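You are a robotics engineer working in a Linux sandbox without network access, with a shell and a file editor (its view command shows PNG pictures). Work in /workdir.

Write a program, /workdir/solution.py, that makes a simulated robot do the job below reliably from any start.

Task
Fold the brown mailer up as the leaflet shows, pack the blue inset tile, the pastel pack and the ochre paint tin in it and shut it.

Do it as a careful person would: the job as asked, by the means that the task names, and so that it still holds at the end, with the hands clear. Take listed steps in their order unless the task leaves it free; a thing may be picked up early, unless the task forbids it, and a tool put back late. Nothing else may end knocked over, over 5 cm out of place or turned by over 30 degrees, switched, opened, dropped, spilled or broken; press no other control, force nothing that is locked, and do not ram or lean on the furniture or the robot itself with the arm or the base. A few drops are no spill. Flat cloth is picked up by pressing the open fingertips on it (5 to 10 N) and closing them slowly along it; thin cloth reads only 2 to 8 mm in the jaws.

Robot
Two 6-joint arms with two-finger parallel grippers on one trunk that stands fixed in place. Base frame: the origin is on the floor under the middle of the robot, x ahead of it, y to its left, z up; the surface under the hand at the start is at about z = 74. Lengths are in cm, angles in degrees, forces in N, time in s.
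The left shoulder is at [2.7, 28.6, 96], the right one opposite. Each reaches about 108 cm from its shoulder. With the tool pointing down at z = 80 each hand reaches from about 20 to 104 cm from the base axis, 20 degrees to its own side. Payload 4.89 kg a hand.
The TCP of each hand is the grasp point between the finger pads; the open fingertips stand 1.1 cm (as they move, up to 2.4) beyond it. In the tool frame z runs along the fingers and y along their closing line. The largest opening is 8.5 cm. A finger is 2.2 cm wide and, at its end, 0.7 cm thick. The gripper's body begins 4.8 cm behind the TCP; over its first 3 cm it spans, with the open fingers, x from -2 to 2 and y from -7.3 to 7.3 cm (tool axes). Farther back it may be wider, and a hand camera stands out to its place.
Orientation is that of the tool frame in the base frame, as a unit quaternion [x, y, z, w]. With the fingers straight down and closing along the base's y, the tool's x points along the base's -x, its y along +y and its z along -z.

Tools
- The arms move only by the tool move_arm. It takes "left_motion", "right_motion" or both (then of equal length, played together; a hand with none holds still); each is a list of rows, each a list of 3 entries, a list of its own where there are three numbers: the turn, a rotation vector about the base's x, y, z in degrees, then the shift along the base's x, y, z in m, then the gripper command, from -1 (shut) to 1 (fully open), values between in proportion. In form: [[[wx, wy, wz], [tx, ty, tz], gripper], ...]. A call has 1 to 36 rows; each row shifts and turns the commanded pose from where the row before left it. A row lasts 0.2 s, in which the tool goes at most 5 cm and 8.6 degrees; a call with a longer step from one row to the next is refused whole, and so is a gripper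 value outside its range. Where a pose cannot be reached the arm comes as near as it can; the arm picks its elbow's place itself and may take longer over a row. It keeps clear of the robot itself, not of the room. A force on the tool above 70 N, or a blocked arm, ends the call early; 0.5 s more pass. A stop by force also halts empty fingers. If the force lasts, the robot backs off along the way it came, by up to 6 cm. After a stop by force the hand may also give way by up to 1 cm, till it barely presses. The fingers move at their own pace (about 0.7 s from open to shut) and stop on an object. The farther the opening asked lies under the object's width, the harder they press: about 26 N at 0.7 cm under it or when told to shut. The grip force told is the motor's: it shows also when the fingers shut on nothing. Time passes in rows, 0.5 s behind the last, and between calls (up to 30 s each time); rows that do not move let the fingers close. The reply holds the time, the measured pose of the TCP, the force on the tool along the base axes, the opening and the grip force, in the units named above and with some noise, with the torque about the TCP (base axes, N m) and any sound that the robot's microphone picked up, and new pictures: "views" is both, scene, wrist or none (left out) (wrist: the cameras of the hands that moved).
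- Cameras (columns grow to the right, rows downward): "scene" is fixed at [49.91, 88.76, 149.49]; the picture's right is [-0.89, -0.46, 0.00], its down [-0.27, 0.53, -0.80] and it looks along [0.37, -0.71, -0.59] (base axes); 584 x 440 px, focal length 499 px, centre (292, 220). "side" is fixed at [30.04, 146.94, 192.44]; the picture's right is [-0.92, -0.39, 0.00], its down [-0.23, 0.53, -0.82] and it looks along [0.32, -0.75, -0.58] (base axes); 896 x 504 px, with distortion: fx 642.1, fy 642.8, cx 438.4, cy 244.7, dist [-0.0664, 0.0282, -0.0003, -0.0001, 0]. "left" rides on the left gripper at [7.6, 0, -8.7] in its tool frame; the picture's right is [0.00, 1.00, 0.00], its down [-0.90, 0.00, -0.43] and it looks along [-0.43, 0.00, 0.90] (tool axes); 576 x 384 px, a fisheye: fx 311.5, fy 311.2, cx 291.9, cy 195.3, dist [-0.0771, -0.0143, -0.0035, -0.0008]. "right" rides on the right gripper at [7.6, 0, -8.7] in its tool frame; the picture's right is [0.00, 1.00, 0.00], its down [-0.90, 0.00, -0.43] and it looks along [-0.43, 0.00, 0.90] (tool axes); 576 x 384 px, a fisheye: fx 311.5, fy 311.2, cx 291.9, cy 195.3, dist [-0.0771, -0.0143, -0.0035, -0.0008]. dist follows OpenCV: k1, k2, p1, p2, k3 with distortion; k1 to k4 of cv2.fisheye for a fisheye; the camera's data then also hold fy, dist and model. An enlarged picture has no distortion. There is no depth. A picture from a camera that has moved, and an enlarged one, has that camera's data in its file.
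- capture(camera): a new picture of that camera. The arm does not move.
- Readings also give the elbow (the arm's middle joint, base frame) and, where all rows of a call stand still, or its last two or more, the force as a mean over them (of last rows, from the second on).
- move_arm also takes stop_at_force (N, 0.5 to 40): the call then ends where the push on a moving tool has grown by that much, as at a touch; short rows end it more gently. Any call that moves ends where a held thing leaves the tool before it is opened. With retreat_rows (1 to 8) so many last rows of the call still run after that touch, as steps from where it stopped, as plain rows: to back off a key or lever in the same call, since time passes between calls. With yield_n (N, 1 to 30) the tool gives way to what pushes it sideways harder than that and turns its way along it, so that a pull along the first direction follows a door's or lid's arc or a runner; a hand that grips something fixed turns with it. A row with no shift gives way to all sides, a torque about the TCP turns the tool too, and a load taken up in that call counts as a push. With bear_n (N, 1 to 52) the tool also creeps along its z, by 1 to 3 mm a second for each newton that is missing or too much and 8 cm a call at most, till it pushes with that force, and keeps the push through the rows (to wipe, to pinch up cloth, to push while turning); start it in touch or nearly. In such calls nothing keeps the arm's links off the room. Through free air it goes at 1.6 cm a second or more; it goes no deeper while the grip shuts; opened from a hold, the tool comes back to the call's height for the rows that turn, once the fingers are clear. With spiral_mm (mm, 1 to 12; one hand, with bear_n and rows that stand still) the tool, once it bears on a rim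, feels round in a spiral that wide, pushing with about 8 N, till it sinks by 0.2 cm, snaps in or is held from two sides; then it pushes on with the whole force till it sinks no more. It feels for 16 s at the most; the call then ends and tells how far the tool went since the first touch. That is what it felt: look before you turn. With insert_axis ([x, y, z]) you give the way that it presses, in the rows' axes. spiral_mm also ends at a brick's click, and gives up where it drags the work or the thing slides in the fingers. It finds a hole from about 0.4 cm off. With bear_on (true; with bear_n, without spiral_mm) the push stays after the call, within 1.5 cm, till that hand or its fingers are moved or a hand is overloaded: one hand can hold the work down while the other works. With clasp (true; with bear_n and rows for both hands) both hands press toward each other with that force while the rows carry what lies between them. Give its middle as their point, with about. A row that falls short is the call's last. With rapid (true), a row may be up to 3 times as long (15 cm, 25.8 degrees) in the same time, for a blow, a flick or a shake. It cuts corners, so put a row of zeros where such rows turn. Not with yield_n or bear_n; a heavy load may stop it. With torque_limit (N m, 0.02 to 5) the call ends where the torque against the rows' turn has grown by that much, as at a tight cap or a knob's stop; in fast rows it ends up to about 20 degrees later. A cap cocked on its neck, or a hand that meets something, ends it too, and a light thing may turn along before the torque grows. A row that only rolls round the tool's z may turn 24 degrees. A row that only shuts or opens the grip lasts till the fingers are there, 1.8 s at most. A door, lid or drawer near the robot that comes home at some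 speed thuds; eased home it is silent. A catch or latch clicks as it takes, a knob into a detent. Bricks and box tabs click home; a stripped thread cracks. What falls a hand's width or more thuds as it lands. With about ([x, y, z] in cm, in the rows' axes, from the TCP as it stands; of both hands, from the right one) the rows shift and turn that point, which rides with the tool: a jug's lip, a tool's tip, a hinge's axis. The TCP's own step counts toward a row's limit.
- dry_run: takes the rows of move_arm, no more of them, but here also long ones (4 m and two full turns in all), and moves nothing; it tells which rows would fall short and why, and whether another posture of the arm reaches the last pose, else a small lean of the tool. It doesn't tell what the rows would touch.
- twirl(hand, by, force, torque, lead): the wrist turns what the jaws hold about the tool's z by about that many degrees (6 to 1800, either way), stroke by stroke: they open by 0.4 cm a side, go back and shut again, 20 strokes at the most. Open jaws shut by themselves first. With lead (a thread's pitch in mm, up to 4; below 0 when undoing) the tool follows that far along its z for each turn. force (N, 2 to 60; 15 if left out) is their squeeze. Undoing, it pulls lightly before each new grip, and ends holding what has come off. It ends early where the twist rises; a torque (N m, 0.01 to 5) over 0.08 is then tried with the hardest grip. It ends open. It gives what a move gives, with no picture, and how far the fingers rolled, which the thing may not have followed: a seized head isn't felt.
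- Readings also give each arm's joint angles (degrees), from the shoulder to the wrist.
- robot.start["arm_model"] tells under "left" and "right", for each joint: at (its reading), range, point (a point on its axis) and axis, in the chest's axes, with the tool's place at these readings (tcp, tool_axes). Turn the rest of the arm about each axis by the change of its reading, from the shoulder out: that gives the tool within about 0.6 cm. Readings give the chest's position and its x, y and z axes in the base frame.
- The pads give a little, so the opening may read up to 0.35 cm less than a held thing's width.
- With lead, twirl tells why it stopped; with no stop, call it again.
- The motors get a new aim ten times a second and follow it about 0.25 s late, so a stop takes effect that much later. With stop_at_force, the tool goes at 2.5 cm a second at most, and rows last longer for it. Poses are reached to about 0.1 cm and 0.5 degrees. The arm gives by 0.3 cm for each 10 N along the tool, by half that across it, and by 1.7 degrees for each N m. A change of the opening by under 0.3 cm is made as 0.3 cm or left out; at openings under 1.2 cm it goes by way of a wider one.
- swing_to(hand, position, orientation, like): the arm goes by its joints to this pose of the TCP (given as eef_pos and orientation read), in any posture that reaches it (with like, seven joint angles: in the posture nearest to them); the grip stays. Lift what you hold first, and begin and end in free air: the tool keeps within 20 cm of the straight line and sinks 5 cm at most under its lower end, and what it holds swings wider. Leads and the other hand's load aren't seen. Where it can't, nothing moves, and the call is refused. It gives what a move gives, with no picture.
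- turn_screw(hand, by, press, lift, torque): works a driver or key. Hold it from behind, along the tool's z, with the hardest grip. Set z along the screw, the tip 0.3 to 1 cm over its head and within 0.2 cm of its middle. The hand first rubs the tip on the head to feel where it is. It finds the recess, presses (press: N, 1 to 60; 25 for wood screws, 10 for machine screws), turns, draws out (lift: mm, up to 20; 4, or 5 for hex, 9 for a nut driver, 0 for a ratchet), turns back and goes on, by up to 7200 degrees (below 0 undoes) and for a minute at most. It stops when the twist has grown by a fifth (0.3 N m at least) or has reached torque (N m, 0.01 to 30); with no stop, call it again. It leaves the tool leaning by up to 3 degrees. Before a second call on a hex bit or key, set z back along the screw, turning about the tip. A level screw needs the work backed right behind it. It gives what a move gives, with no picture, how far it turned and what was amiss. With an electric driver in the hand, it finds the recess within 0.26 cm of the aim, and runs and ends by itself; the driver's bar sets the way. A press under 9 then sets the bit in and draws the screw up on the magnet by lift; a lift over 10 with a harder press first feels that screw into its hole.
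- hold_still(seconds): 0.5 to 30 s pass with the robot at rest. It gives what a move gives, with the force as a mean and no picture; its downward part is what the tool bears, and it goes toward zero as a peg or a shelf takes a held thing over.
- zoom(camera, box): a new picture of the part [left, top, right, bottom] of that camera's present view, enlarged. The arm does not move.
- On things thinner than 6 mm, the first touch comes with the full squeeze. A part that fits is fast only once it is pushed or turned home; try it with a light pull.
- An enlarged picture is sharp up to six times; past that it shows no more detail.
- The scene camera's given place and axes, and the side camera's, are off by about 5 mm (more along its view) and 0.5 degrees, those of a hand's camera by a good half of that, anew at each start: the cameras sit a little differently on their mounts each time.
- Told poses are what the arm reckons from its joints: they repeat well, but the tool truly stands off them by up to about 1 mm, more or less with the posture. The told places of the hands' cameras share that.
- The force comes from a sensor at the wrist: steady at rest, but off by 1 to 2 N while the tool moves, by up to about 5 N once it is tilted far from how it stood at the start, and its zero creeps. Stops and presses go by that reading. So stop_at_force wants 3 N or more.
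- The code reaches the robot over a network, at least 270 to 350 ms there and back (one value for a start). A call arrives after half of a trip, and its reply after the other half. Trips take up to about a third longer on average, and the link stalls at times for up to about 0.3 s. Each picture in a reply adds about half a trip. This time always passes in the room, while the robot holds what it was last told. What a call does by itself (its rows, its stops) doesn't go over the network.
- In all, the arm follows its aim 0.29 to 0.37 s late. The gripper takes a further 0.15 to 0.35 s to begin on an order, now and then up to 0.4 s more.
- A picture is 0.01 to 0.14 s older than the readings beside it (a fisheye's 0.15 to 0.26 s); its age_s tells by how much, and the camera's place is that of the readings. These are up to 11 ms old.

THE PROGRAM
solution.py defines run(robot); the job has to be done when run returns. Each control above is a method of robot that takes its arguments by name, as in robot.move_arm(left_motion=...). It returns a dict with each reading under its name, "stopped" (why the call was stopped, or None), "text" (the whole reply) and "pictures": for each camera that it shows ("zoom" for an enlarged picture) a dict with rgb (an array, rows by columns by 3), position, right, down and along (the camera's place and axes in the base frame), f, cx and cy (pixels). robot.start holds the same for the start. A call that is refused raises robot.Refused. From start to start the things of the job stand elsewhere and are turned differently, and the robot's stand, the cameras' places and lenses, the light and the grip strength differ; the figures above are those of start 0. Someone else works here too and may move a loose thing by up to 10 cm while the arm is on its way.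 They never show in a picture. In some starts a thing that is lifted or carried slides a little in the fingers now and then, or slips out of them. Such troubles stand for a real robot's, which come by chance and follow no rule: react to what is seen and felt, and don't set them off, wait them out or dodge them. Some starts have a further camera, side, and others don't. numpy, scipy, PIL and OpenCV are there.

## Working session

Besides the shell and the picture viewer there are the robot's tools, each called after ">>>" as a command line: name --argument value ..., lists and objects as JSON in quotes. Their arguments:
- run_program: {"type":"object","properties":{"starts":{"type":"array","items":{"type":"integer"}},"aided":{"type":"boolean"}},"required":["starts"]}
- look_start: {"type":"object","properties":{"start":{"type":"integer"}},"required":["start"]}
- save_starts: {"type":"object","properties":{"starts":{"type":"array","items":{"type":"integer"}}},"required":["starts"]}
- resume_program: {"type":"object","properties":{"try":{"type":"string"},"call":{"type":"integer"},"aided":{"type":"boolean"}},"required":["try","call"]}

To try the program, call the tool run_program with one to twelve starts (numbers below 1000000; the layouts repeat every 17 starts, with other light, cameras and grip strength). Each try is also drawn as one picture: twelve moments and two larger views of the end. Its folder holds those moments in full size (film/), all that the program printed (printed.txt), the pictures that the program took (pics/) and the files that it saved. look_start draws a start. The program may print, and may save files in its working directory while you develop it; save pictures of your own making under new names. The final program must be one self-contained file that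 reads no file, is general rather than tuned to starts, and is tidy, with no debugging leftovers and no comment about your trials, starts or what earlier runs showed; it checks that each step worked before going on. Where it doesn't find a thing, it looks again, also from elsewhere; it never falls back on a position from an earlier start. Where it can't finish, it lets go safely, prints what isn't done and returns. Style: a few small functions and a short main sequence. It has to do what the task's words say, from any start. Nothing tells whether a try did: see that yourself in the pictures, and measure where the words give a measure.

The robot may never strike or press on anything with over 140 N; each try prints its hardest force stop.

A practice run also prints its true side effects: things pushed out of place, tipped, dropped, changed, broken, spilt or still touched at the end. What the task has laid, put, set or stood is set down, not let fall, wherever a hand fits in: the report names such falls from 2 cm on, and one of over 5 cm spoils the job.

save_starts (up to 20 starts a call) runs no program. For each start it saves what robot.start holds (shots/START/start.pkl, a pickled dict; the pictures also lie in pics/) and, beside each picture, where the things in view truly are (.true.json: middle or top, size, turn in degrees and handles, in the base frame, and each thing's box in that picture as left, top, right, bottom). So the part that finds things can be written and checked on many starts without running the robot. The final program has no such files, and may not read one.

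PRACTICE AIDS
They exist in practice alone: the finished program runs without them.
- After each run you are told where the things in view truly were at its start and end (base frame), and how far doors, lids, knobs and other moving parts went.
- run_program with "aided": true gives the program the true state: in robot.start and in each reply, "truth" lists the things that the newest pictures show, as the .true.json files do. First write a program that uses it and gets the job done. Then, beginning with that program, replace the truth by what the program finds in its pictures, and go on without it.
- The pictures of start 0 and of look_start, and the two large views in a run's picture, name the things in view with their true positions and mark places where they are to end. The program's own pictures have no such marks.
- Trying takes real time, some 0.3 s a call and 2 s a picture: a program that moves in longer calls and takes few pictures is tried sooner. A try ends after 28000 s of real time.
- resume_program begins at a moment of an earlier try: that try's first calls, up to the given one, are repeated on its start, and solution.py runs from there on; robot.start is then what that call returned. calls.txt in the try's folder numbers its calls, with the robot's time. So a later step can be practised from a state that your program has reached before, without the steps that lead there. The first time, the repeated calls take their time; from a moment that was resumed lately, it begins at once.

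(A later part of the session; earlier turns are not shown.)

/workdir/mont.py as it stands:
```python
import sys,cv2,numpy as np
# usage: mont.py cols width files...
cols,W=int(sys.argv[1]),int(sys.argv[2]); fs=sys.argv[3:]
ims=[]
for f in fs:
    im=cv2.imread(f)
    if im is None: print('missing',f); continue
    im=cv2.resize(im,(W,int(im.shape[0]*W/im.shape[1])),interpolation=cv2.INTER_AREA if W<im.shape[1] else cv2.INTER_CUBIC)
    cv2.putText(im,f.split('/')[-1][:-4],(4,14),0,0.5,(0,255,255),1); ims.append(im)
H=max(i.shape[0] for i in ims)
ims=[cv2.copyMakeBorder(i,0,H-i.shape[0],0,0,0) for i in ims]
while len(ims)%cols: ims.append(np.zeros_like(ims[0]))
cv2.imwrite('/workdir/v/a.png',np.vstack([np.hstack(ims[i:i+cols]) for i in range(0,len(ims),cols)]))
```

```bash
cd /workdir && cat p1.py p2.py
```

```text
"""Fold the brown mailer, pack the tile, the pastels and the paint tin in it, and shut it.

Lengths are in cm and angles in degrees. A pose on the table is (x, y, heading). The mailer's
own frame lies under the middle of its floor: u runs toward the lid, v to the left, z up.
"""
from collections import namedtuple

import cv2
import numpy as np
from scipy.spatial import ConvexHull
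from scipy.spatial.transform import Rotation

LEFT, RIGHT = 1, -1
HANDS = {LEFT: "left", RIGHT: "right"}
X, Y, Z = np.eye(3)
BASE = np.zeros(3)
TABLE = 74.0
OPEN = 8.5
TILE, PACK, TIN = "blue inset tile", "pastel pack", "ochre paint tin"


class Unfinished(Exception):
    """A step did not work."""


def require(condition, complaint):
    if not condition:
        raise Unfinished(complaint)


# ---------------------------------------------------------------- geometry

def sin(degrees):
    return np.sin(np.radians(degrees))


def cos(degrees):
    return np.cos(np.radians(degrees))


def turn(axis, degrees):
    return Rotation.from_rotvec(np.multiply(axis, degrees), degrees=True).as_matrix()


def span(start, end, step=8):
    return np.linspace(start, end, int(np.ceil(abs(end - start) / step)) + 1)


def to_base(pose, points):
    return np.asarray(points) @ turn(Z, pose[2]).T + [pose[0], pose[1], TABLE]


def to_local(pose, points):
    return (np.asarray(points) - [pose[0], pose[1], TABLE]) @ turn(Z, pose[2])


def slant(side, forward=0, inward=0, spin=0):
    """Tool axes: the fingers point down, tipped forward and toward the other hand's side."""
    return turn(X, -side * inward) @ turn(Y, -forward) @ turn(Z, side * spin) @ np.diag([-1, 1, -1])


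def tip_length(gap):
    """How far the fingertips stand beyond the TCP at this opening."""
    return np.sqrt(5.7 ** 2 - (gap / 2 - 0.6) ** 2) - 3.27


def tip_drop(axes):
    """How far the lowest corner of the shut fingertips lies under their middle."""
    return 1.1 * abs(axes[2, 0]) + 0.65 * abs(axes[2, 1])


# ---------------------------------------------------------------- the robot

Aim = namedtuple("Aim", "tcp axes gap")
View = namedtuple("View", "side rgb position axes lens")


def rotation_between(start, end):
    return Rotation.from_matrix(end.axes @ start.axes.T).as_rotvec(degrees=True)


def subdivide(start, way, step, twist):
    """The way as aims that lie one row apart."""
    aims = []
    for end in way:
        shift, rotation = end.tcp - start.tcp, rotation_between(start, end)
        count = int(np.ceil(max(np.linalg.norm(shift) / step, np.linalg.norm(rotation) / twist, 1)))
        aims += [Aim(start.tcp + shift * k, turn(rotation, k) @ start.axes, end.gap)
                 for k in np.arange(1, count + 1) / count]
        start = end
    return aims


def as_rows(start, aims):
    return [[rotation_between(a, b).tolist(), ((b.tcp - a.tcp) / 100).tolist(), 2 * b.gap / OPEN - 1]
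            for a, b in zip([start] + aims, aims)]


class Cell:
    """The robot, and what is known of the things before it."""

    def __init__(self, robot):
        self.robot, self.reply = robot, robot.start
        self.aims = {side: self.measured(side, min(self.width(side), OPEN)) for side in HANDS}
        self.mounts = {side: np.zeros(6) for side in HANDS}
        self.box = BASE
        self.places = {}
        self.clicks = 0

    def width(self, side):
        return self.reply[HANDS[side] + "_gripper_width"]

    def force(self, side):
        return np.array(self.reply[HANDS[side] + "_ft_force"])

    def measured(self, side, gap):
        axes = Rotation.from_quat(self.reply[HANDS[side] + "_orientation"]).as_matrix()
        return Aim(np.array(self.reply[HANDS[side] + "_eef_pos"]), axes, gap)

    def at(self, u, v, z, axes, gap=0.0, frame=None):
        """The aim that has the fingertips at this point of the frame, else of the mailer."""
        frame = self.box if frame is None else frame
        axes = turn(Z, frame[2]) @ axes
        return Aim(to_base(frame, [u, v, z]) - tip_length(gap) * axes[:, 2], axes, gap)

    def shifted(self, side, by):
        return self.aims[side]._replace(tcp=self.aims[side].tcp + by)

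    def call(self, plans, options):
        """Play one call's rows; return how many of them are done with."""
        rows = {HANDS[side] + "_motion": as_rows(self.aims[side], plan) for side, plan in plans.items()}
        self.reply = self.robot.move_arm(**rows, **options)
        self.clicks += self.reply["text"].count("click")
        self.aims.update({side: plan[-1] for side, plan in plans.items()})
        stopped = self.reply["stopped"] or ""
        if stopped or "bear_n" in options or "out of reach" in self.reply["text"]:
            self.aims = {side: self.measured(side, aim.gap) if stopped or side in plans else aim
                         for side, aim in self.aims.items()}
        require("passed its limit" not in stopped, "a hand met something hard")
        return stopped

    def move_both(self, ways, step=4.0, twist=8.0, **options):
        """Move the hands through their ways, by at most step cm and twist degrees a row."""
        plans = {side: subdivide(self.aims[side], way, step, twist) for side, way in ways.items()}
        count = max(map(len, plans.values()))
        plans = {side: plan + plan[-1:] * (count - len(plan)) for side, plan in plans.items()}
        for first in range(0, count, 36):
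            held = dict(self.aims)
            stopped = self.call({side: plan[first:first + 36] for side, plan in plans.items()}, options)
            if "left the tool" in stopped:
                row = min(first + int(stopped.split("row")[1].split()[0].strip(":,")), count - 1)
                rest = {side: plans[side][row:] if side in plans else [held[side]] for side in HANDS}
                return self.move_both(rest, 4.5, 8.5, **options)
            if stopped:
                return False
        return True

    def move(self, side, way, step=4.0, twist=8.0, **options):
        return self.move_both({side: way}, step, twist, **options)

    def grip(self, side, gap):
        self.move(side, [self.aims[side]._replace(gap=gap)])
        return self.width(side)

    def wait(self, seconds):
        self.reply = self.robot.hold_still(seconds=seconds)

    def view(self, side):
        picture = self.robot.capture(camera=HANDS[side])["pictures"][HANDS[side]]
        axes = np.column_stack([picture[name] for name in ("right", "down", "along")])
        return View(side, picture["rgb"].astype(np.float32), np.array(picture["position"]), axes, picture)

    def mounted(self, view):
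        """The view with its camera's place corrected for how it sits on the hand."""
        shift, rotation = self.mounts[view.side].reshape(2, 3)
        return view._replace(position=view.position + view.axes @ shift,
                             axes=view.axes @ Rotation.from_rotvec(rotation).as_matrix())


# ---------------------------------------------------------------- seeing

# solids: convex parts in the thing's frame; colour: the channel that outweighs another, and by
# what share at the least and for certain; headings: those that the thing is looked for in;
# share: how much of the solids' outlines has to show.
Thing = namedtuple("Thing", "solids colour headings share", defaults=[0.5])


def prism(half_outline, height):
    """A solid that is symmetric about the u axis."""
    return np.array([(u, side * v, z) for u, v in half_outline for side in HANDS for z in (0, height)])


def block(length, width, height):
    return prism([(-length / 2, width / 2), (length / 2, width / 2)], height)


BROWN = (0, 2, 0.15, 0.25)
SIDE_FLAPS = [block(13.2, 33.4, 0.3), prism([(-6.2, 16.7), (-5.85, 23.5), (5.85, 23.5), (6.2, 16.7)], 0.3)]
END_WALLS = [prism([(end * 6.8, 16.05), (end * 11, 16.05), (end * 12.3, 13.7), (end * 12.7, 10)], 0.3)
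             for end in (-1, 1)]
LID = [prism([(12.7, 9.1), (13.5, 10.8), (15.3, 12.6), (17.9, 14.55), (22.3, 14.55), (24.3, 9.1)], 0.3),
       prism([(24, 8.7), (28.8, 8.7), (30.4, 8.1), (31, 6.5)], 0.3)]
BLANK = Thing(SIDE_FLAPS + END_WALLS + LID, BROWN, span(-60, 60, 4), 0.18)
FLAPS = Thing(SIDE_FLAPS, BROWN, span(-12, 12, 3), 0.18)
TRAY = Thing([block(13.2, 20.9, 6.55)], BROWN, span(-36, 36, 3))
ITEMS = {
    TIN: Thing([prism([(2.4 * cos(a), 2.4 * sin(a)) for a in span(15, 165, 30)], 1.7)], (1, 2, 0.33, 0.45), [0]),
    PACK: Thing([block(8, 4.2, 1.7)], (0, 1, 0.28, 0.40), span(-90, 80, 10)),
    TILE: Thing([block(5, 5, 1.6)], (2, 0, 0.15, 0.30), span(-40, 40, 10)),
}
CELL = 0.4
GRID = np.stack(np.meshgrid(np.arange(44, 112, CELL), np.arange(-62, 62, CELL), indexing="ij"), -1)


def sample(view, image, points):
    """The image's values where the fisheye view shows these points; nan outside of it."""
    x, y, z = np.moveaxis((points - view.position) @ view.axes, -1, 0)
    lens, radius = view.lens, np.hypot(x, y) + 1e-9
    angle = np.arctan2(radius, z)
    scale = angle * np.polyval([*lens["dist"][::-1], 1], angle ** 2) / radius
    columns, rows = lens["f"] * scale * x + lens["cx"] - 0.5, lens["fy"] * scale * y + lens["cy"] - 0.5
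    values = cv2.remap(image, columns.astype(np.float32), rows.astype(np.float32), cv2.INTER_LINEAR,
                       borderValue=np.nan)
    return np.where(angle < 1.0, values, np.nan)


def chart(views, colour, height):
    """From 0 to 1, how well the level at this height over the table shows the colour."""
    more, less, least, certain = colour
    points = np.dstack([GRID, np.full(GRID.shape[:2], TABLE + height)])
    shown = np.zeros(GRID.shape[:2], np.float32)
    for view in views:
        a, b = view.rgb[..., more], view.rgb[..., less]
        match = np.clip(((a - b) / (a + b + 20) - least) / (certain - least), 0, 1)
        shown = np.fmax(shown, sample(view, match, points))
    return shown


def stencil(thing, heading):
    """Weights that are positive on the thing's footprint and negative around it."""
    radius = int(max(np.linalg.norm(solid, axis=1).max() for solid in thing.solids) / CELL) + 6
    inside = np.zeros((2 * radius + 1, 2 * radius + 1), np.float32)
    for solid in thing.solids:
        corners = (solid @ turn(Z, heading).T)[:, 1::-1] / CELL + radius
        cv2.fillConvexPoly(inside, cv2.convexHull(np.round(corners).astype(np.int32)), 1)
    around = cv2.dilate(inside, np.ones((9, 9))) - inside
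    return inside / inside.sum() - around / around.sum()


def best_match(views, thing, near, within):
    """The rough pose in which the thing's footprint best matches the views."""
    shown = chart(views, thing.colour, thing.solids[0][:, 2].max())
    if thing.colour != BROWN:
        shown = cv2.morphologyEx(shown, cv2.MORPH_CLOSE, cv2.getStructuringElement(cv2.MORPH_ELLIPSE, (11, 11)))
    allowed = np.linalg.norm(GRID - near[:2], axis=-1) < within
    scores = np.array([cv2.filter2D(shown, -1, stencil(thing, heading)) * allowed for heading in thing.headings])
    best = np.unravel_index(scores.argmax(), scores.shape)
    return np.array([*GRID[best[1:]], thing.headings[best[0]]]), scores[best]


def outline(view, solids):
    """Points along the solids' outlines in this view, and the outward direction at each."""
    points, outward = [], []
    for solid in solids:
        rays = solid - view.position
        rays = rays[ConvexHull(rays[:, :2] / -rays[:, 2:]).vertices]
        for a, b in zip(rays, np.roll(rays, -1, axis=0)):
            count, normal = int(np.linalg.norm(b - a) / 0.3), np.cross(a, b)
            points += [view.position + a + (b - a) * (k + 0.5) / count for k in range(count)]
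            outward += [normal / np.linalg.norm(normal)] * count
    return np.array(points), np.array(outward)


def edges(view, thing, pose, reach):
    """Outline points, their outward directions, and how far out the picture's edge lies (or nan)."""
    points, outward = outline(view, [to_base(pose, solid) for solid in thing.solids])
    offsets = np.arange(-reach - 0.3, reach + 0.31, 0.03)
    tint = cv2.GaussianBlur(view.rgb[..., thing.colour[0]] - view.rgb[..., thing.colour[1]], (0, 0), 0.7)
    profiles = sample(view, tint, points[:, None] + outward[:, None] * offsets[:, None])
    profiles = np.maximum.accumulate(profiles[:, ::-1], axis=1)[:, ::-1]
    drops = np.nan_to_num(profiles[:, :-12] - profiles[:, 12:])
    best = drops.argmax(axis=1)
    found = (drops.max(axis=1) > 18) & (best > 0) & (best < drops.shape[1] - 1)
    return points, outward, np.where(found, offsets[best + 6], np.nan)


def refine(cell, views, thing, pose, calibrate=False):
    """Fit the pose, and with calibrate the cameras' mounts, to the edges in the views.

    Returns the pose and the share of the outline that lies on an edge in the best view."""
    firmness = np.array([0.01, 0.01, 0.1] + ([0.3] * 3 + [20] * 3) * 2) * 3
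    size = 15 if calibrate else 3
    for reach in (1.5, 1.0, 0.6, 0.4, 0.3, 0.3):
        rows, gaps, shares = [], [], []
        for view in map(cell.mounted, views):
            points, outward, gap = edges(view, thing, pose, reach)
            lever = np.cross(points - to_base(pose, BASE), outward)[:, 2:]
            mount = -np.hstack([outward @ view.axes, np.cross(points - view.position, outward) @ view.axes])
            rows += [np.hstack([outward[:, :2], lever] + [mount * (view.side == side) for side in HANDS])]
            gaps += [gap]
            shares += [np.mean(abs(gap) < 0.2)]
        rows, gaps = np.vstack(rows), np.concatenate(gaps)
        weights = np.nan_to_num(1 / np.hypot(1, gaps / (0.3 * reach)))
        known = np.concatenate([np.zeros(3), *cell.mounts.values()])
        change = np.linalg.lstsq(np.vstack([rows * weights[:, None], np.diag(firmness)])[:, :size],
                                 np.r_[np.nan_to_num(gaps) * weights, -firmness * known], rcond=None)[0]
        pose = pose + [change[0], change[1], np.degrees(change[2])]
        for side, correction in zip(HANDS, change[3:].reshape(-1, 6)):
            cell.mounts[side] += correction
    return pose, max(shares)


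def locate(cell, views, thing, near, within, calibrate=False):
    """The thing's pose, or None if the views don't show it that close to near."""
    pose, score = best_match([cell.mounted(view) for view in views], thing, near, within)
    if score < 0.15:
        return None
    pose, share = refine(cell, views, thing, pose, calibrate)
    return pose if share > thing.share else None


def table_edge(views):
    """The x at which the brown floor gives way to the grey table."""
    profile = chart(views, BROWN, 0)[:70, abs(GRID[0, :, 1]) < 45].mean(axis=1)
    drops = profile[:-3] - profile[3:]
    require(drops.max() > 0.2, "the table's edge is not to be seen")
    return GRID[drops.argmax(), 0, 0] + 1.5 * CELL
```

```bash
cd /workdir && cat p3.py p4.py dev.py
```

```text
# ---------------------------------------------------------------- folding the tray

END_HINGE, SIDE_HINGE, RIM = 6.4, 10.3, 6.6
CORE = 0.15
UPRIGHT = slant(LEFT)


def pushing(cell, point, push, axes):
    """The aim with the shut fingertips behind the card at this point, to push it that way."""
    x, y, z = axes.T @ push
    depth = CORE + 1.1 * abs(x) + max(0.65 * abs(y), 1.25 * abs(y) - 0.6 * z)
    return cell.at(*(point - depth * push), axes)


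def rest(cell, side):
    return cell.at(-3, side * 29, 16, UPRIGHT)


def press_floor(cell, u, v, axes, depth):
    """Hold the blank down with the left fingertips."""
    touching = 2 * CORE + tip_drop(axes)
    cell.move(LEFT, [cell.at(u, v, touching + 0.5, axes)])
    cell.move(LEFT, [cell.at(u, v, touching - depth, axes)], step=0.4)
    require(cell.force(LEFT)[2] > 5, "the blank is not held down")


def set_crease(cell, side, seconds, way_back):
    """Hold the card bent until its crease has set, and back off; return how hard it pushed."""
    cell.wait(seconds)
    loaded = cell.force(side)
    cell.move(side, way_back, step=2)
    cell.wait(1)
    return np.linalg.norm(loaded - cell.force(side))


def drag(cell, goal):
    """Slide the blank toward the goal under both hands' fingertips; it follows about half way."""
    spots = [[0, side * 19.5, 0] for side in HANDS]
    starts = to_base(cell.box, spots)
    strokes = to_base(goal, spots) - starts
    strokes *= min(1.7, 10 / np.linalg.norm(strokes, axis=1).max())
    cell.move_both({side: [cell.at(x, y, z, UPRIGHT, frame=BASE) for z in (6, 0.6)]
                    for side, (x, y, _) in zip(HANDS, starts)})
    cell.move_both({side: [cell.aims[side]] * 3 for side in HANDS}, bear_n=7)
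    cell.move_both({side: [cell.shifted(side, stroke)] for side, stroke in zip(HANDS, strokes)}, step=1.5, bear_n=7)
    cell.move_both({side: [cell.shifted(side, 6 * Z)] for side in HANDS})


def lifting(cell, hinge, v, radius, overlap, angles):
    """Aims that raise what lies before a hinge on the side of the right fingers."""
    axes = slant(RIGHT, 33)
    offset = [hinge, v, CORE] + overlap * axes[:, 2] + 1.1 * axes[:, 0]
    return [cell.at(*(offset + turn(Y, a) @ [-radius, 0, -CORE]), axes) for a in angles]


def raise_lid_part(cell):
    """Bend the blank at the back wall's foot and press its floor down, so that the lid lifts."""
    below = slant(RIGHT, 33)
    cell.move_both({LEFT: [cell.at(10, 3, 6, UPRIGHT)], RIGHT: [cell.at(-16, -4, z, below) for z in (6, -2.5)]})
    press_floor(cell, 10, 3, UPRIGHT, 0.75)
    way = lifting(cell, END_HINGE, -4, 19.1, 2, span(-3.5, 52, 5))
    cell.move(RIGHT, way, step=2)
    felt = set_crease(cell, RIGHT, 3, way[:3:-1])
    cell.move(RIGHT, [cell.at(-17, -8, 6, below), cell.at(-10, -24, 16, UPRIGHT)], step=3)
    require(felt > 0.0, "the blank was not lifted")

    def on_floor(angle):
        axes = slant(LEFT, np.interp(angle, [5, 30], [70, 45]))
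        return cell.at(END_HINGE - 11.3 * cos(angle), -4, 11.3 * sin(angle) + 2 * CORE + tip_drop(axes), axes)

    cell.move(LEFT, [cell.at(10, 3, 10, UPRIGHT), cell.at(2, -1, 13, slant(LEFT, 30)), on_floor(42)])
    cell.move(LEFT, [on_floor(angle) for angle in span(42, 3)], step=1.5)
    press_floor(cell, -4.9, -4, slant(LEFT, 70), 1.0)


def fold_back_wall(cell):
    """Bend the back wall far over the floor; it springs back to upright."""
    def behind(angle):
        radius = np.interp(angle, [100, 128, 140], [14.5, 8.5, 7.3])
        v = np.interp(angle, [100, 125, 140], [-12.3, -9.3, -6.5])
        point = [END_HINGE, v, CORE] + turn(Y, -angle) @ [radius, 0, -1.3 - 1.3 * max(0, cos(angle))]
        return cell.at(*point, slant(RIGHT, 0, np.interp(angle, [128, 146], [58, 30]), 90))

    axes = slant(RIGHT, 0, 58, 90)
    cell.move(RIGHT, [cell.at(14, -22, 12, axes), cell.at(21, -19, 4, axes), *map(behind, span(20, 140, 6))], step=2)
    cell.move(RIGHT, [behind(angle) for angle in span(140, 158, 4)], step=1)
    felt = set_crease(cell, RIGHT, 8, [behind(angle) for angle in span(158, 78, 6)])
    cell.move(RIGHT, [cell.at(15, -22, 13, axes)], step=2)
    require(felt > 0.0, "the back wall was not folded")


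def fold_front_wall(cell):
    holding, below = slant(LEFT, 14, 20), slant(RIGHT, 33)
    cell.move_both({LEFT: [cell.at(-5, -4, 4, slant(LEFT, 65)), cell.at(2.2, 2.5, 4, holding)],
                    RIGHT: [cell.at(-4, -26, 14, UPRIGHT), cell.at(-16, -18, 8, below)]})
    press_floor(cell, 2.2, 2.5, holding, 1.0)
    cell.move(RIGHT, [cell.at(-16, -4.5, z, below) for z in (2, -2.5)])
    over = lifting(cell, -END_HINGE, -4.5, 4.6, 0, span(50, 142))
    cell.move(RIGHT, lifting(cell, -END_HINGE, -4.5, 6.3, 2, span(-10, 48)) + over, step=1)
    require(set_crease(cell, RIGHT, 5, over[:0:-1]) > 0.0, "the front wall was not folded")


def fold_ear(cell, side, end):
    """Bend an ear of the back wall (end 1) or of the front wall (end -1) inward."""
    up = turn(Y, 4 if end > 0 else -10) @ Z
    pivot, way = [end * END_HINGE, side * 10, CORE] + 2.2 * up, []
    for angle in span(-54 if end > 0 else -25, 155, 11):
        along = turn(up, end * side * angle) @ (side * Y)
        axes = slant(side, 5, 35) if end < 0 else \
            slant(side, np.interp(angle, [0, 70], [0, 17]), np.interp(angle, [50, 120], [52, 40]))
        way.append(pushing(cell, pivot + 4.2 * along, end * side * np.cross(up, along), axes))
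    outside = slant(side, 5, 45)
    cell.move(side, [cell.at(0, side * 22, 8, outside), cell.at(0.5 + end * 12, side * 21, 7, outside)])
    if end > 0:
        cell.move(side, [cell.at(12.5, side * 13.5, 3.5, slant(side, 0, 52))])
    cell.move(side, way[:1])
    cell.move(side, way, step=1.5)
    felt = set_crease(cell, side, 5, way[:-9:-1])
    cell.move(side, way[-9:-11:-1] + [cell.at(0, side * 22, 8, outside)], step=2)
    require(felt > 0.0, f"a {HANDS[side]} ear was not folded")


def right_back_wall(cell):
    """Push the back wall upright again; folding its ears leaves it leaning outward."""
    axes = slant(LEFT, 0, 58, 90)
    cell.move(LEFT, [cell.at(0, 22, 11, axes), cell.at(12.5, 20, 12, axes), cell.at(12.5, 11.5, 11, axes)])
    cell.move(LEFT, [cell.at(6.6, 11.5, 11, axes)], step=1)
    cell.wait(3)
    cell.move(LEFT, [cell.at(10, 11.5, 11, axes), cell.at(10, 22, 12, axes)], step=2)


def hold_front_wall(cell):
    """Hand the mailer over from the left fingertips to the right hand's grip."""
    axes = slant(RIGHT, 0, 0, -90)
    cell.move(RIGHT, [cell.at(*point, axes, 6) for point in
                      [(-7, -12, 13), (-7, -5.5, 10), (-7, -5.5, 3.3), (-END_HINGE, -5.5, 3.3)]])
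    cell.grip(RIGHT, 0)
    cell.move(RIGHT, [cell.shifted(RIGHT, -0.15 * Z)])
    require(0.1 < cell.width(RIGHT) < 0.6, "the front wall is not standing")
    cell.move(LEFT, [cell.at(1, 3, 9, slant(LEFT, 14, 20)), cell.at(0, 18, 11, slant(LEFT, 5, 30))])


def hold_side_wall(cell, side, u=0.0, forward=0.0):
    axes = slant(side, forward)
    cell.move(side, [cell.at(*point, axes, 3.8) for point in
                     [(u - 1, side * 13, 12), (u, side * 9.95, 8), (u, side * 9.95, 3.3)]])
    cell.grip(side, 0)
    require(0.6 < cell.grip(side, 0) < 1.3, f"the {HANDS[side]} wall is not a double wall")


def let_go(cell, side):
    cell.grip(side, 3)
    cell.move(side, [cell.shifted(side, -9 * cell.aims[side].axes[:, 2]), rest(cell, side)])


def at_side(cell, side, inward, z, lean, gap=0.0):
    """The aim with the inner finger's tip this far inward of the side wall's foot."""
    axes = slant(side, 0, lean)
    return cell.at(*([0, side * (SIDE_HINGE - inward), z] + side * axes[:, 1] * gap / 2), axes, gap)


def raise_side(cell, side):
    """Tip the mailer to get a finger under the side flap, then bring the flap up and over."""
    def carrying(angle):
        along = np.array([-cos(angle), sin(angle)])
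        point = 13.2 * along + 1.8 * np.array([sin(42), -cos(42)]) if angle < 48 else 11.4 * along
        return at_side(cell, side, *(point + [-1.3 * cos(42), CORE - 1.3 * sin(42)]), 42)

    def over(angle, lean, gap):
        return at_side(cell, side, 5.1 * sin(angle) - 0.4 * cos(angle), 6.45 + 5.1 * cos(angle) + 0.3 * sin(angle),
                       lean, gap)

    level, foot = cell.aims[-side], to_base(cell.box, [0, -side * SIDE_HINGE, 0])
    tip = turn(turn(Z, cell.box[2]) @ X, side * 11)
    tipped = Aim(foot + tip @ (level.tcp - foot), tip @ level.axes, 0)
    cell.move_both({-side: [tipped], side: [at_side(cell, side, -17, 8, 42), at_side(cell, side, -16.5, 1.6, 42)]},
                   step=3, twist=3)
    cell.move(side, [at_side(cell, side, -11.9, 1.6, 42)], step=2)
    cell.move(-side, [level], twist=3)
    cell.move(side, [carrying(angle) for angle in span(19, 70)], step=1.5)
    cell.move(side, [over(angle, np.interp(angle, [10, 50], [42, 35]), 0) for angle in span(10, 50)], step=1)
    cell.move(side, [over(50, 35, gap) for gap in np.linspace(0, 7, 13)])
    cell.move(side, [over(angle, np.interp(angle, [50, 90], [35, 28]), 7) for angle in span(50, 90)], step=1)


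def roll_side(cell, side):
    """Squeeze the inner wall down over the ears, and press it until its tabs click."""
    def squeezing(angle):
        radius, lean = np.interp(angle, [0, 30, 72, 90], [4.5, 5.2, 5.4, 4.7]), np.interp(angle, [0, 40], [28, 0])
        inward = 0.7 + radius * cos(angle) + CORE * sin(angle)
        gap = (inward + np.interp(angle, [0, 40, 90], [1, 0.35, 0.15])) / cos(lean)
        return at_side(cell, side, inward, 6.35 - radius * sin(angle) + CORE * cos(angle), lean, gap)

    clicks = cell.clicks
    for start, end in ((0, 40), (40, 70), (70, 80), (80, 90)):
        cell.move(side, [squeezing(angle) for angle in span(start, end, 4)], step=0.7)
    cell.grip(side, 0)
    require(cell.grip(side, 0) < 1.3, f"the {HANDS[side]} inner wall did not go down")
    cell.grip(side, 3.4)
    cell.move(side, [cell.shifted(side, 8 * Z)])
    cell.grip(side, 0)
    cell.move(side, [cell.at(0, side * 9.8, z, UPRIGHT) for z in (9, 7.3)])
    cell.move(side, [cell.at(0, side * 9.8, 5.7, UPRIGHT)], step=0.2)
    cell.wait(1)
    cell.move(side, [cell.at(0, side * 9.8, 9, UPRIGHT)])
    require(cell.clicks > clicks, f"the {HANDS[side]} wall's tabs did not click")


# ---------------------------------------------------------------- shutting

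LID_HINGE = np.array([END_HINGE, 0, RIM - CORE])


def fold_wing(cell, side):
    """Push the wing round, then squeeze it toward the lid between the fingers."""
    def at_wing(angle, opened=1.0):
        swing = turn(Z, -side * np.interp(angle, [55, 90, 130], [35, 25, 0]))
        axes, across = swing @ slant(side, 0, 70, 90), swing[:, 0]
        along = turn(Z, side * angle) @ (side * Y)
        push = side * np.cross(Z, along)
        gap = opened * (4 * sin(angle) + np.interp(angle, [55, 90, 130], [1.3, 0.9, 0.35])) / across[0]
        depth = CORE + 1.1 * abs(axes[:, 0] @ push) + 0.9 * max(0, -across @ push)
        return cell.at(*([END_HINGE, side * 9.1, 12] + 4 * along - depth * push + across * gap / 2), axes, gap)

    axes = slant(side, 0, 70, 90)
    cell.move(side, [cell.at(3, side * 20, 13, axes), cell.at(10, side * 18, 12, axes), at_wing(-20, 0)])
    cell.move(side, [at_wing(angle, 0) for angle in span(-20, 55, 6)], step=1)
    cell.move(side, [at_wing(55, opened) for opened in np.linspace(0, 1, 11)])
    cell.move(side, [at_wing(angle) for angle in span(55, 90, 5)], step=1)
    cell.move(side, [at_wing(angle) for angle in span(90, 160, 4)], step=1)
    set_crease(cell, side, 7, [at_wing(angle) for angle in span(160, 75, 6)])
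    cell.move(side, [cell.at(4, side * 20, 12, axes, 4)], step=2)
    cell.move(side, [rest(cell, side)])


def pinning(cell, height):
    """The left fingers lying on the left wall's rim, out of the lid's way."""
    axes = turn(Z, 15) @ slant(LEFT, 0, 78, 90)
    return cell.at(*([0, 10.1, RIM + height] + 1.1 * axes[:, 0]), axes)


def pin_rim(cell):
    cell.move(LEFT, [cell.at(-2, 18, 11, slant(LEFT, 15, 70, 90)), pinning(cell, 2), pinning(cell, 0.4)])
    cell.move(LEFT, [pinning(cell, -0.9)], step=0.4)
    cell.move(LEFT, [cell.shifted(LEFT, -0.15 * Y)])
    require(cell.force(LEFT)[2] > 8, "the mailer is not held down")


def flap_point(lid, flap, v, radius):
    return LID_HINGE + v * Y + turn(Y, -lid) @ (12.4 * Z + turn(Y, -flap) @ (radius * Z))


def crease_flap(cell):
    """Grip the tuck flap and bend it inward, leaning the lid back meanwhile."""
    def at_flap(angle, gap=0.0, radius=2.2):
        lid = np.interp(angle, [68, 116], [0, -32])
        axes = turn(Y, -lid - angle) @ slant(RIGHT, 0, 28, -90)
        return cell.at(*flap_point(lid, angle, 1, radius), axes, gap)

    cell.move(RIGHT, [cell.at(-4, -22, 28, UPRIGHT), at_flap(0, 6, 9), at_flap(0, 6, 2.9)])
    cell.grip(RIGHT, 0)
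    require(0.1 < cell.grip(RIGHT, 0) < 0.6, "the tuck flap is not in the grip")
    cell.move(RIGHT, [at_flap(angle) for angle in span(0, 116, 5)], step=2)
    cell.wait(7)
    cell.move(RIGHT, [at_flap(angle) for angle in span(116, 68, 5)], step=2)
    cell.move(RIGHT, [at_flap(68, 3)])
    cell.move(RIGHT, [at_flap(68, 3, 9)], step=2)


def lower_lid(cell):
    """Bend the lid down until its wings are inside; it springs back half way."""
    def on_lid(angle):
        return pushing(cell, LID_HINGE + turn(Y, -angle) @ [0, 2, 10.7], turn(Y, -angle) @ -X, slant(RIGHT, -4))

    cell.move(RIGHT, [cell.at(0, 0, 28, slant(RIGHT, 30, 0, -45)), cell.at(10.5, 2, 23, UPRIGHT), on_lid(-14)])
    free = cell.move(RIGHT, [on_lid(angle) for angle in span(-14, 76, 5)], step=1.5, stop_at_force=12)
    require(free, "the lid's wings do not go in")
    cell.wait(1)
    cell.move(RIGHT, [on_lid(angle) for angle in span(76, 35)], step=2)


def tuck_flap(cell):
    """Steer the flap in behind the front wall and press the lid down; True if it stays down."""
    def on_flap(lid, flap):
        axes = slant(RIGHT, np.interp(lid + flap, [90, 165], [0, 60]), 0, -90)
        return pushing(cell, flap_point(lid, flap, 4.5, 3.7), turn(Y, -lid - flap) @ -X, axes)

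    stages = [(42, 55), (48, 75), (51, 95), (53, 114), (62, 114), (68, 112)]
    upright, pressing = slant(RIGHT, 0, 0, -90), slant(RIGHT, 10, 0, -90)
    cell.move(RIGHT, [cell.at(-4, 4.5, 21, upright), on_flap(*stages[0])], step=2)
    cell.move(RIGHT, [on_flap(*angles) for a, b in zip(stages, stages[1:]) for angles in np.linspace(a, b, 7)[1:]],
              step=1)
    cell.move(RIGHT, [cell.shifted(RIGHT, -4 * cell.aims[RIGHT].axes[:, 2])], step=1)
    cell.move(RIGHT, [cell.at(-10, 0, 15, upright), cell.at(-4, 0, 14, pressing)])
    home = cell.move(RIGHT, [cell.at(-4.5, 0, 6.4, pressing)], step=0.5, stop_at_force=15)
    cell.wait(6)
    cell.move(RIGHT, [cell.at(-4.5, 0, 7.5, pressing)], step=0.5)
    spring = set_crease(cell, RIGHT, 1, [cell.at(-4.5, 0, 21, pressing)])
    return home and spring < 0.7


def unpin_rim(cell):
    cell.move(LEFT, [pinning(cell, 3), cell.at(-2, 18, 11, slant(LEFT, 15, 70, 90)), rest(cell, LEFT)])


# ---------------------------------------------------------------- looking about

# Where the fingertips stand for a look at the table: x, y, forward slant and spin.
VANTAGES = [(72, 22, -8, 0), (76, 22, 0, -90), (72, 24, -10, -45), (76, 36, 5, 0), (66, 38, -5, 0)]


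def look_from(cell, x, y, forward, spin):
    cell.move_both({side: [cell.at(x, side * y, 28, slant(side, forward, 0, spin), OPEN, BASE)] for side in HANDS})
    return [cell.view(side) for side in HANDS]


def search(cell, name, thing, views=(), calibrate=False):
    """The thing's pose from these views, or else from one vantage after another."""
    for vantage in [None] * bool(views) + VANTAGES:
        pose = locate(cell, look_from(cell, *vantage) if vantage else views, thing, (75, 0), 60, calibrate)
        if pose is not None:
            return pose
    raise Unfinished(f"the {name} is not to be found")


def survey(cell):
    """Find the blank and the items, calibrate the cameras on the blank, and choose its work pose."""
    views = [view for vantage in VANTAGES[:3] for view in look_from(cell, *vantage)]
    cell.box = search(cell, "mailer", BLANK, views, calibrate=True)
    cell.places = {name: search(cell, name, thing, views) for name, thing in ITEMS.items()}
    views = [cell.mounted(view) for view in views]
    cell.bare = cv2.dilate(chart(views, BROWN, 0), np.ones((25, 25))) < 0.7
    return np.array([table_edge(views[:2]) + 8.3, -4, 0])


def follow_box(cell, side, thing, v, z):
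    """Look down on the mailer with one hand, and take its pose anew."""
    for u in (-2, -4, 0):
        cell.move(side, [cell.at(u, side * v, z, slant(side, -6), OPEN)])
        pose = locate(cell, [cell.view(side)], thing, cell.box, 12)
        if pose is not None:
            cell.box = pose
            return
    raise Unfinished("the mailer is not to be found")


# ---------------------------------------------------------------- handling the items

# u, v: the place in the mailer; forward: the fingers' slant, which keeps the hand off the lid;
# symmetry: the turn after which the item looks the same.
Packing = namedtuple("Packing", "u v forward symmetry")
PACKING = {TIN: Packing(3.1, 3.0, 22, 15), TILE: Packing(-2.6, 3.0, 0, 90), PACK: Packing(0.4, -3.4, 10, 180)}
CARRY = 8.5


def half_size(name):
    return ITEMS[name].solids[0].max(axis=0)[:2]


def clearance(cell, name, points):
    """The least distance from the points to the other items."""
    return min(np.linalg.norm(np.maximum(abs(to_local(pose, points)[:, :2]) - half_size(other), 0), axis=1).min()
               for other, pose in cell.places.items() if other != name)


def grip_frame(cell, side, name):
    """The item's pose, turned so that the fingers have room and the wrist an easy posture."""
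    def cost(frame):
        fingers = to_base(frame, [[0, way * (half_size(name)[1] + 1.5), 0] for way in HANDS])
        return abs(frame[2] + side * 10) + 100 * max(0, 1.8 - clearance(cell, name, fingers))

    frames = [cell.places[name] + Z * turned for turned in range(-360, 360, PACKING[name].symmetry)]
    return min((frame for frame in frames if abs(frame[2] + side * 10) <= 100), key=cost)


def at_item(cell, side, name, frame, lift, gap=0.0):
    """The aim that grips the item when it stands in this frame, lifted by so much."""
    axes = slant(side, PACKING[name].forward)
    return cell.at(0, 0, lift + 0.3 + tip_drop(axes), axes, 2 * half_size(name)[1], frame)._replace(gap=gap)


def holds(cell, side, name):
    return abs(cell.width(side) - 2 * half_size(name)[1]) < 0.7


def pick(cell, side, name):
    """Look at the item from close by and grip it; return the frame of the grip, or None."""
    for _ in range(3):
        above = at_item(cell, side, name, grip_frame(cell, side, name), 0, OPEN)
        cell.move(side, [above._replace(tcp=above.tcp - 11 * above.axes[:, 2])])
        expected, seen = cell.places[name], locate(cell, [cell.view(side)], ITEMS[name], cell.places[name], 14)
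        if seen is None:
            return None
        cell.places[name] = seen
        if np.linalg.norm(seen[:2] - expected[:2]) < 1.5:
            break
    frame, gap = grip_frame(cell, side, name), 2 * half_size(name)[1] + 1.8
    cell.move(side, [at_item(cell, side, name, frame, 2.5, gap)])
    if cell.move(side, [at_item(cell, side, name, frame, 0, gap)], step=0.5, stop_at_force=8):
        cell.grip(side, 0)
        cell.grip(side, 0)
        if holds(cell, side, name):
            return frame
    cell.grip(side, gap)
    cell.move(side, [cell.shifted(side, 10 * Z)])
    return None


def set_down(cell, side, name, frame, floor):
    """Lower the item until it stands and let go of it; False if it was lost on the way."""
    held = holds(cell, side, name)
    if held:
        cell.move(side, [at_item(cell, side, name, frame, floor - 0.05)], step=0.5, stop_at_force=5)
        cell.grip(side, 2 * half_size(name)[1] + 0.7)
        cell.move(side, [at_item(cell, side, name, frame, 10, cell.aims[side].gap)], step=2)
        cell.places[name] = frame
    return held


def in_the_way(places, boxes, margin):
    """Which of these places the mailer or a hand would pass over, with the mailer in these poses."""
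    u, v, _ = np.array([to_local(box, places) for box in boxes]).T
    return (abs(v) < np.interp(u, [9, 16], [30, 20]) + margin).any(axis=1)


def parking_spot(cell, name, boxes):
    spots = np.dstack([GRID, np.zeros(GRID.shape[:2])])[::4, ::4][cell.bare[::4, ::4]]
    spots = spots[~in_the_way(spots, boxes, 6.5) & (abs(spots[:, 0] - boxes[-1][0] - 9) < 9) & (abs(spots[:, 1]) < 54)]
    spots = [spot for spot in spots if clearance(cell, name, [spot]) > 8]
    require(spots, f"there is no room to put the {name} aside")
    return min(spots, key=lambda spot: np.linalg.norm(spot[:2] - cell.places[name][:2]))


def near_side(cell, name):
    return LEFT if cell.places[name][1] > cell.box[1] else RIGHT


def clear_table(cell, goal):
    """Put the items aside that lie where the mailer is to be slid and folded."""
    boxes = np.linspace(cell.box, goal, 5)
    for _ in range(10):
        names = [name for name in ITEMS if in_the_way([cell.places[name]], boxes, half_size(name).max())[0]]
        if not names:
            return
        name, side = names[0], near_side(cell, names[0])
        frame = pick(cell, side, name)
        if frame is not None:
            spot = parking_spot(cell, name, boxes) + Z * frame[2]
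            cell.move(side, [at_item(cell, side, name, place, 2.6) for place in (frame, spot)], step=2)
            if set_down(cell, side, name, spot, 0):
                continue
        cell.places[name] = search(cell, name, ITEMS[name])
    raise Unfinished("the items could not be put aside")


def is_inside(cell, name):
    u, v, _ = to_local(cell.box, cell.places[name])
    return abs(u) < END_HINGE and abs(v) < SIDE_HINGE


def carry_in(cell, side, name, frame):
    """Carry the item round the lid's wing and over the side wall to its place."""
    def in_box(u, v):
        return to_base(cell.box, [u, v, 0]) * [1, 1, 0] + Z * cell.box[2]

    spot = in_box(*PACKING[name][:2])
    cell.move(side, [at_item(cell, side, name, frame, 3)], step=1.5)
    if holds(cell, side, name):
        cell.move(side, [at_item(cell, side, name, place, CARRY)
                         for place in (frame, in_box(-2, side * 27), in_box(-2, PACKING[name].v), spot)], step=2.5)
    set_down(cell, side, name, spot, 2 * CORE)


def pack(cell, name):
    """Bring the item into the mailer, and see that it lies there."""
    for _ in range(5):
        side = near_side(cell, name)
        frame = pick(cell, side, name)
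        if frame is not None:
            carry_in(cell, side, name, frame)
        cell.move(side, [cell.shifted(side, 6 * Z), cell.at(-3, side * 20, 22, UPRIGHT, OPEN)])
        follow_box(cell, side, TRAY, 2, 22)
        cell.places[name] = search(cell, name, ITEMS[name], [cell.view(side)])
        cell.move(side, [cell.at(-3, side * 20, 22, UPRIGHT), rest(cell, side)])
        if is_inside(cell, name):
            return
    raise Unfinished(f"the {name} could not be packed")


# ---------------------------------------------------------------- the job

def place_blank(cell):
    """Bring the blank square before the robot, its front wall over the table's edge."""
    goal = survey(cell)
    for _ in range(12):
        clear_table(cell, goal)
        if np.linalg.norm((goal - cell.box)[:2]) < 0.6 and abs(cell.box[2]) < 2:
            return
        drag(cell, goal)
        cell.box = search(cell, "mailer", BLANK)
    raise Unfinished("the blank could not be slid into place")


def fold_tray(cell):
    raise_lid_part(cell)
    fold_back_wall(cell)
    fold_front_wall(cell)
    fold_ear(cell, RIGHT, 1)
    fold_ear(cell, RIGHT, -1)
    hold_front_wall(cell)
    fold_ear(cell, LEFT, 1)
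    fold_ear(cell, LEFT, -1)
    right_back_wall(cell)
    follow_box(cell, LEFT, FLAPS, 21, 16)
    raise_side(cell, LEFT)
    roll_side(cell, LEFT)
    hold_side_wall(cell, LEFT)
    let_go(cell, RIGHT)
    raise_side(cell, RIGHT)
    roll_side(cell, RIGHT)
    cell.move(RIGHT, [rest(cell, RIGHT)])
    let_go(cell, LEFT)


def pack_items(cell):
    for name in PACKING:
        pack(cell, name)


def shut(cell):
    hold_side_wall(cell, LEFT, -3.8, 15)
    fold_wing(cell, RIGHT)
    hold_side_wall(cell, RIGHT, -3.8, 15)
    let_go(cell, LEFT)
    fold_wing(cell, LEFT)
    pin_rim(cell)
    let_go(cell, RIGHT)
    crease_flap(cell)
    lower_lid(cell)
    require(any(tuck_flap(cell) for _ in range(3)), "the lid does not stay shut")
    cell.move(RIGHT, [rest(cell, RIGHT)])
    unpin_rim(cell)


def run(robot):
    cell = Cell(robot)
    try:
        for step in (place_blank, fold_tray, pack_items, shut):
            step(cell)
    except (Unfinished, robot.Refused) as trouble:
        print(f"Not finished: {trouble}.")


# ================= dev layer
import pickle, functools
from PIL import Image
def log(*a):
    with open('log.txt','a') as f: print(*a,file=f)
def f1(x,n=1): return str(np.round(np.asarray(x,float),n).tolist()).replace(', ',' ').replace('.0 ',' ').replace('.0]',']')
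SHORT={'front wall':'F','back wall':'B','lid':'LID','left front ear':'eFL','right front ear':'eFR','left back ear':'eBL','right back ear':'eBR','left outer wall':'oL','right outer wall':'oR','left wall top':'tL','right wall top':'tR','left inner wall':'iL','right inner wall':'iR','tuck flap':'TF','left lid wing':'wL','right lid wing':'wR'}
class D: t=0; T={}; shown={}; n=0; calls=0; views=0; cam=None; items={}; shots=True
class Spy:
    def __init__(s,r): s.r=r; s.start=r.start; s.Refused=getattr(r,'Refused',KeyError); take(r.start)
    def __getattr__(s,k):
        def f(**kw):
            r=getattr(s.r,k)(**kw); D.calls+=1; take(r); D.t=r.get('t',0) or D.t
            if k!='capture' and k!='zoom':
                for l in r['text'].split('\n'):
                    if not any(l.startswith(x) for x in('t:','stops so far','left_','right_','chest','left joints','right joints')) and l.strip(): log(f'    !{D.calls}',l[:110])
            elif kw['camera'] in('left','right'):
                p=r['pictures'][kw['camera']]; pickle.dump((kw['camera'],p,dict(D.T),D.cell.box,dict(D.cell.mounts)),open(f'view{D.calls:03d}.pkl','wb'))
            return r
        return f
def take(r):
    for t in r.get('truth') or []:
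        n=t['name'].replace('brown mailer','').strip() or 'box'; D.T[SHORT.get(n,n)]=t
def true_box():
    t=D.T['box']; return np.array([*t['centre'][:2],t['yaw']+90])
def report(cell,tag,shot=True):
    if shot and D.shots:
        if D.cam is None: D.cam=cell.robot.capture(camera='scene')['pictures']['scene']
        c=D.cam; d=to_base(cell.box,[2,0,5])-c['position']; z=d@c['along']; q=np.array([d@c['right'],d@c['down']])/z*c['f']+[c['cx'],c['cy']]
        H,W=c['rgb'].shape[:2]; a=min(30*c['f']/np.linalg.norm(d),W/2-1); e=a*H/W; x=np.clip(q[0],a,W-a); y=np.clip(q[1],e,H-e)
        Image.fromarray(cell.robot.zoom(camera='scene',box=[int(x-a),int(y-e),int(x+a),int(y+e)])['pictures']['zoom']['rgb']).save(f'{D.n:02d}{tag}.png'); D.n+=1
    o=[f'{D.calls} {tag}',D.felt]; D.felt=''
    if 'box' in D.T:
        ch=[n for n in sorted(D.T) if abs(D.T[n].get('now',0)-D.shown.get(n,0))>1.4]
        for n in ch: D.shown[n]=D.T[n]['now']
        tb=true_box(); o+=[f"{n}={D.T[n]['now']:.0f}" for n in ch]+['err'+f1([*to_local(cell.box,tb)[:2],tb[2]-cell.box[2]])]
        if D.T['box']['tilt']: o+=[f"tilt{D.T['box']['tilt']}"]
        for n in ITEMS:
            if n in D.T and n in cell.places:
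                c=np.array(D.T[n]['centre'])
                if n not in D.items or np.abs(c-D.items[n]).max()>0.25:
                    D.items[n]=c; l=to_local(tb,c); o+=[n.split()[-1]+('in'+f1(l) if abs(l[1])<10 else f1(c[:2]))+'e'+f1(c[:2]-cell.places[n][:2])]
    log(*o)
def watch(name,shot=True):
    f=globals()[name]
    def g(cell,*a,**k):
        tag=name+''.join({1:'L',-1:'R'}.get(x,'') for x in a[:1] if isinstance(x,int))
        try: return f(cell,*a,**k)
        except Unfinished as e: log('FAIL',tag,e); raise
        finally: report(cell,tag,shot)
    globals()[name]=g
for _n in 'survey drag raise_lid_part fold_back_wall fold_front_wall fold_ear hold_front_wall right_back_wall raise_side roll_side hold_side_wall set_down fold_wing crease_flap lower_lid tuck_flap unpin_rim'.split(): watch(_n)
for _n in 'place_blank follow_box pack'.split(): watch(_n,False)
_sc=set_crease
def set_crease(cell,*a):
    r=_sc(cell,*a); D.felt=f'felt{r:.1f}'; return r
D.felt=''
_init=Cell.__init__
def _i(s,r): _init(s,r); D.cell=s
Cell.__init__=_i
_run=run
def run(robot):
    _run(Spy(robot)); log('box',f1(D.cell.box),'mounts',*[f1(m*[1,1,1,57,57,57],2) for m in D.cell.mounts.values()],'t',D.t)
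_w=Cell.wait
def _wait(s,seconds):
    _w(s,seconds)
    if seconds==7:
        s.robot.capture(camera='scene'); D.top=' '.join(f"{n}^{D.T[n]['now']:.0f}" for n in('wL','wR','TF') if n in D.T and D.T[n]['now']>100); log('   ',D.top)
Cell.wait=_wait
```

```bash
cd /workdir && cat runs/038_start1/log.txt 2>/dev/null | tail -32; ls runs/038_start1 runs/038_start4; tail -45 runs/038_start4/log.txt | cut -c1-160 | grep -v hardest
```

```text
123 right_back_wall  B=91 err[0.1 -0.3 -0.1]
125 follow_boxL  err[-0 0 -0]
133 raise_sideL  B=89 eBL=90 iL=12 oL=90 tL=78 err[-0 -0.1 -1]
    !144 heard: click, click
147 roll_sideL  eFL=90 iL=89 tL=90 err[-0 0 -0]
151 hold_side_wallL  err[-0 0 -0]
161 raise_sideR  eBR=90 iR=12 oR=90 tR=77 err[-0 -0.1 -0]
    !172 heard: click, click
175 roll_sideR  eFR=90 iR=88 tR=91 err[-0 -0.1 -0]
190 set_downR  err[-0 -0.1 -0] tinin[2.9 3 1.1]e[-0.2 -0.1]
193 follow_boxR  err[-0.1 0.1 0.1]
195 pack  err[-0.1 0.1 0.1]
    !204 stopped in row 17 (left hand): the force on the tool changed by as much as was asked; the commanded pose now l
207 set_downL  err[-0.1 0.1 0.1] tilein[-2.7 2.9 1.1]e[-0.2 -0]
210 follow_boxL  err[-0 0 0.1]
212 pack  err[-0 0 0.1]
    !221 stopped in row 17 (right hand): the force on the tool changed by as much as was asked; the commanded pose now 
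224 set_downR  err[-0 0 0.1] packin[0.5 -3.4 1.1]e[0 0]
227 follow_boxR  err[-0.1 0.1 0]
229 pack  err[-0.1 0.1 0]
233 hold_side_wallL  iL=91 err[-0 -0.1 0]
    wR^160
245 fold_wingR felt3.7 B=90 LID=-1 wR=95 err[-0.1 -0.1 0]
249 hold_side_wallR  err[-0.1 0 0]
    
263 fold_wingL felt7.4 LID=7 tL=89 wL=56 err[-0.2 0.1 0]
    TF^115
278 crease_flap  LID=-9 TF=68 tL=90 err[-0.2 0 0]
    !280 stopped in row 12 (right hand): the force on the tool changed by as much as was asked; the commanded pose now 
FAIL lower_lid the lid's wings do not go in
281 lower_lid  LID=22 iL=85 tL=95 wL=51 err[-1.7 0 -7] tinin[2.9 3 1.1]e[-1.6 -0.4] packin[0.5 -3.3 1.1]e[-2.2 0.1] tilein[-2.6 2.9 1.1]e[-1.4 0.3]
box [67.8 -4.4 -1] mounts [0.29 0.3 -0.3 0.33 0 0.14] [-0.14 0.08 0.34 -0.09 0.13 -0.42] t 670.3
runs/038_start1:
00survey.png
01set_downR.png
02set_downR.png
03drag.png
04drag.png
05raise_lid_part.png
06fold_back_wall.png
07fold_front_wall.png
08fold_earR.png
09fold_earR.png
10hold_front_wall.png
11fold_earL.png
12fold_earL.png
13right_back_wall.png
14raise_sideL.png
15roll_sideL.png
16hold_side_wallL.png
17raise_sideR.png
18roll_sideR.png
19set_downR.png
20set_downL.png
21set_downR.png
22hold_side_wallL.png
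23fold_wingR.png
24hold_side_wallR.png
25fold_wingL.png
26crease_flap.png
27lower_lid.png
calls.txt
film
film.png
log.txt
pics
printed.txt
solution.py
view002.pkl
view003.pkl
view005.pkl
view006.pkl
view008.pkl
view009.pkl
view013.pkl
view024.pkl
view040.pkl
view041.pkl
view048.pkl
view049.pkl
view125.pkl
view180.pkl
view193.pkl
view194.pkl
view197.pkl
view210.pkl
view211.pkl
view214.pkl
view227.pkl
view228.pkl

runs/038_start4:
00survey.png
01set_downR.png
02drag.png
03drag.png
04drag.png
05drag.png
06drag.png
07raise_lid_part.png
08fold_back_wall.png
09fold_front_wall.png
10fold_earR.png
11fold_earR.png
12hold_front_wall.png
13fold_earL.png
14fold_earL.png
15right_back_wall.png
16raise_sideL.png
17roll_sideL.png
18hold_side_wallL.png
19raise_sideR.png
20roll_sideR.png
21set_downR.png
22set_downL.png
23set_downR.png
24hold_side_wallL.png
25fold_wingR.png
26hold_side_wallR.png
27fold_wingL.png
28crease_flap.png
29lower_lid.png
30tuck_flap.png
31tuck_flap.png
32tuck_flap.png
calls.txt
film
film.png
log.txt
pics
printed.txt
solution.py
view002.pkl
view003.pkl
view005.pkl
view006.pkl
view008.pkl
view009.pkl
view013.pkl
view029.pkl
view030.pkl
view037.pkl
view038.pkl
view045.pkl
view046.pkl
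view053.pkl
view054.pkl
view061.pkl
view062.pkl
view138.pkl
view193.pkl
view206.pkl
view207.pkl
view210.pkl
view223.pkl
view224.pkl
view227.pkl
view240.pkl
view241.pkl
258 fold_wingR felt0.9 LID=-1 wR=97 err[-0.2 -0 -0.2]
262 hold_side_wallR  err[-0.1 0.2 -0.2]
    wL^163
276 fold_wingL felt1.7 tL=92 wL=97 err[-0 0.3 -0.2] tinin[2.9 3.2 1.1]e[-0.2 0.2] packin[0.3 -3.3 1.2]e[-0.1 0.3] tilein[-2.6 3.1 1.1]e[-0 0.3]
    TF^115
291 crease_flap  B=91 LID=-8 TF=68 iL=85 tL=95 err[-0.1 0.3 -0.2]
    !293 the left forearm leant on something, up to 34 N
296 lower_lid  LID=73 err[-0.1 0.3 -0.2]
307 tuck_flap felt1.0 TF=54 err[-0.1 0.3 -0.2]
318 tuck_flap felt0.9 tR=92 err[-0.1 0.3 -0.2]
329 tuck_flap felt1.2 err[-0.1 0.3 -0.2]
box [68.1 -4.2 -0.8] mounts [0.11 0.49 0.2 0.32 -0.14 -0.28] [-0.12 0.1 -0.17 -0.15 0.12 -0.32] t 765.8
```

```bash
cd /workdir && python3 mont.py 3 1700 runs/038_start4/27fold_wingL.png runs/038_start4/28crease_flap.png runs/038_start4/29lower_lid.png runs/038_start4/30tuck_flap.png runs/038_start1/25fold_wingL.png runs/038_start1/27lower_lid.png; sed -n 288,300p runs/038_start4/calls.txt | cut -c1-300; grep -n "forearm" -r runs/038_start4/printed.txt | head
```

```text
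288 645.2 s move_arm
289 647.3 s move_arm
290 649.0 s move_arm
291 649.3 s zoom
292 654.1 s move_arm
293 662.4 s move_arm
294 664.2 s hold_still
295 666.5 s move_arm
296 666.8 s zoom
297 671.0 s move_arm
298 677.9 s move_arm
299 679.6 s move_arm
300 682.6 s move_arm
```

View /workdir/v/a.png

```text
read_image /workdir/v/a.png failed: ret.returncode=1, ret.stderr=b'convert: the picture is 5100x2560 pixels; each side may be at most 4096\n'
```

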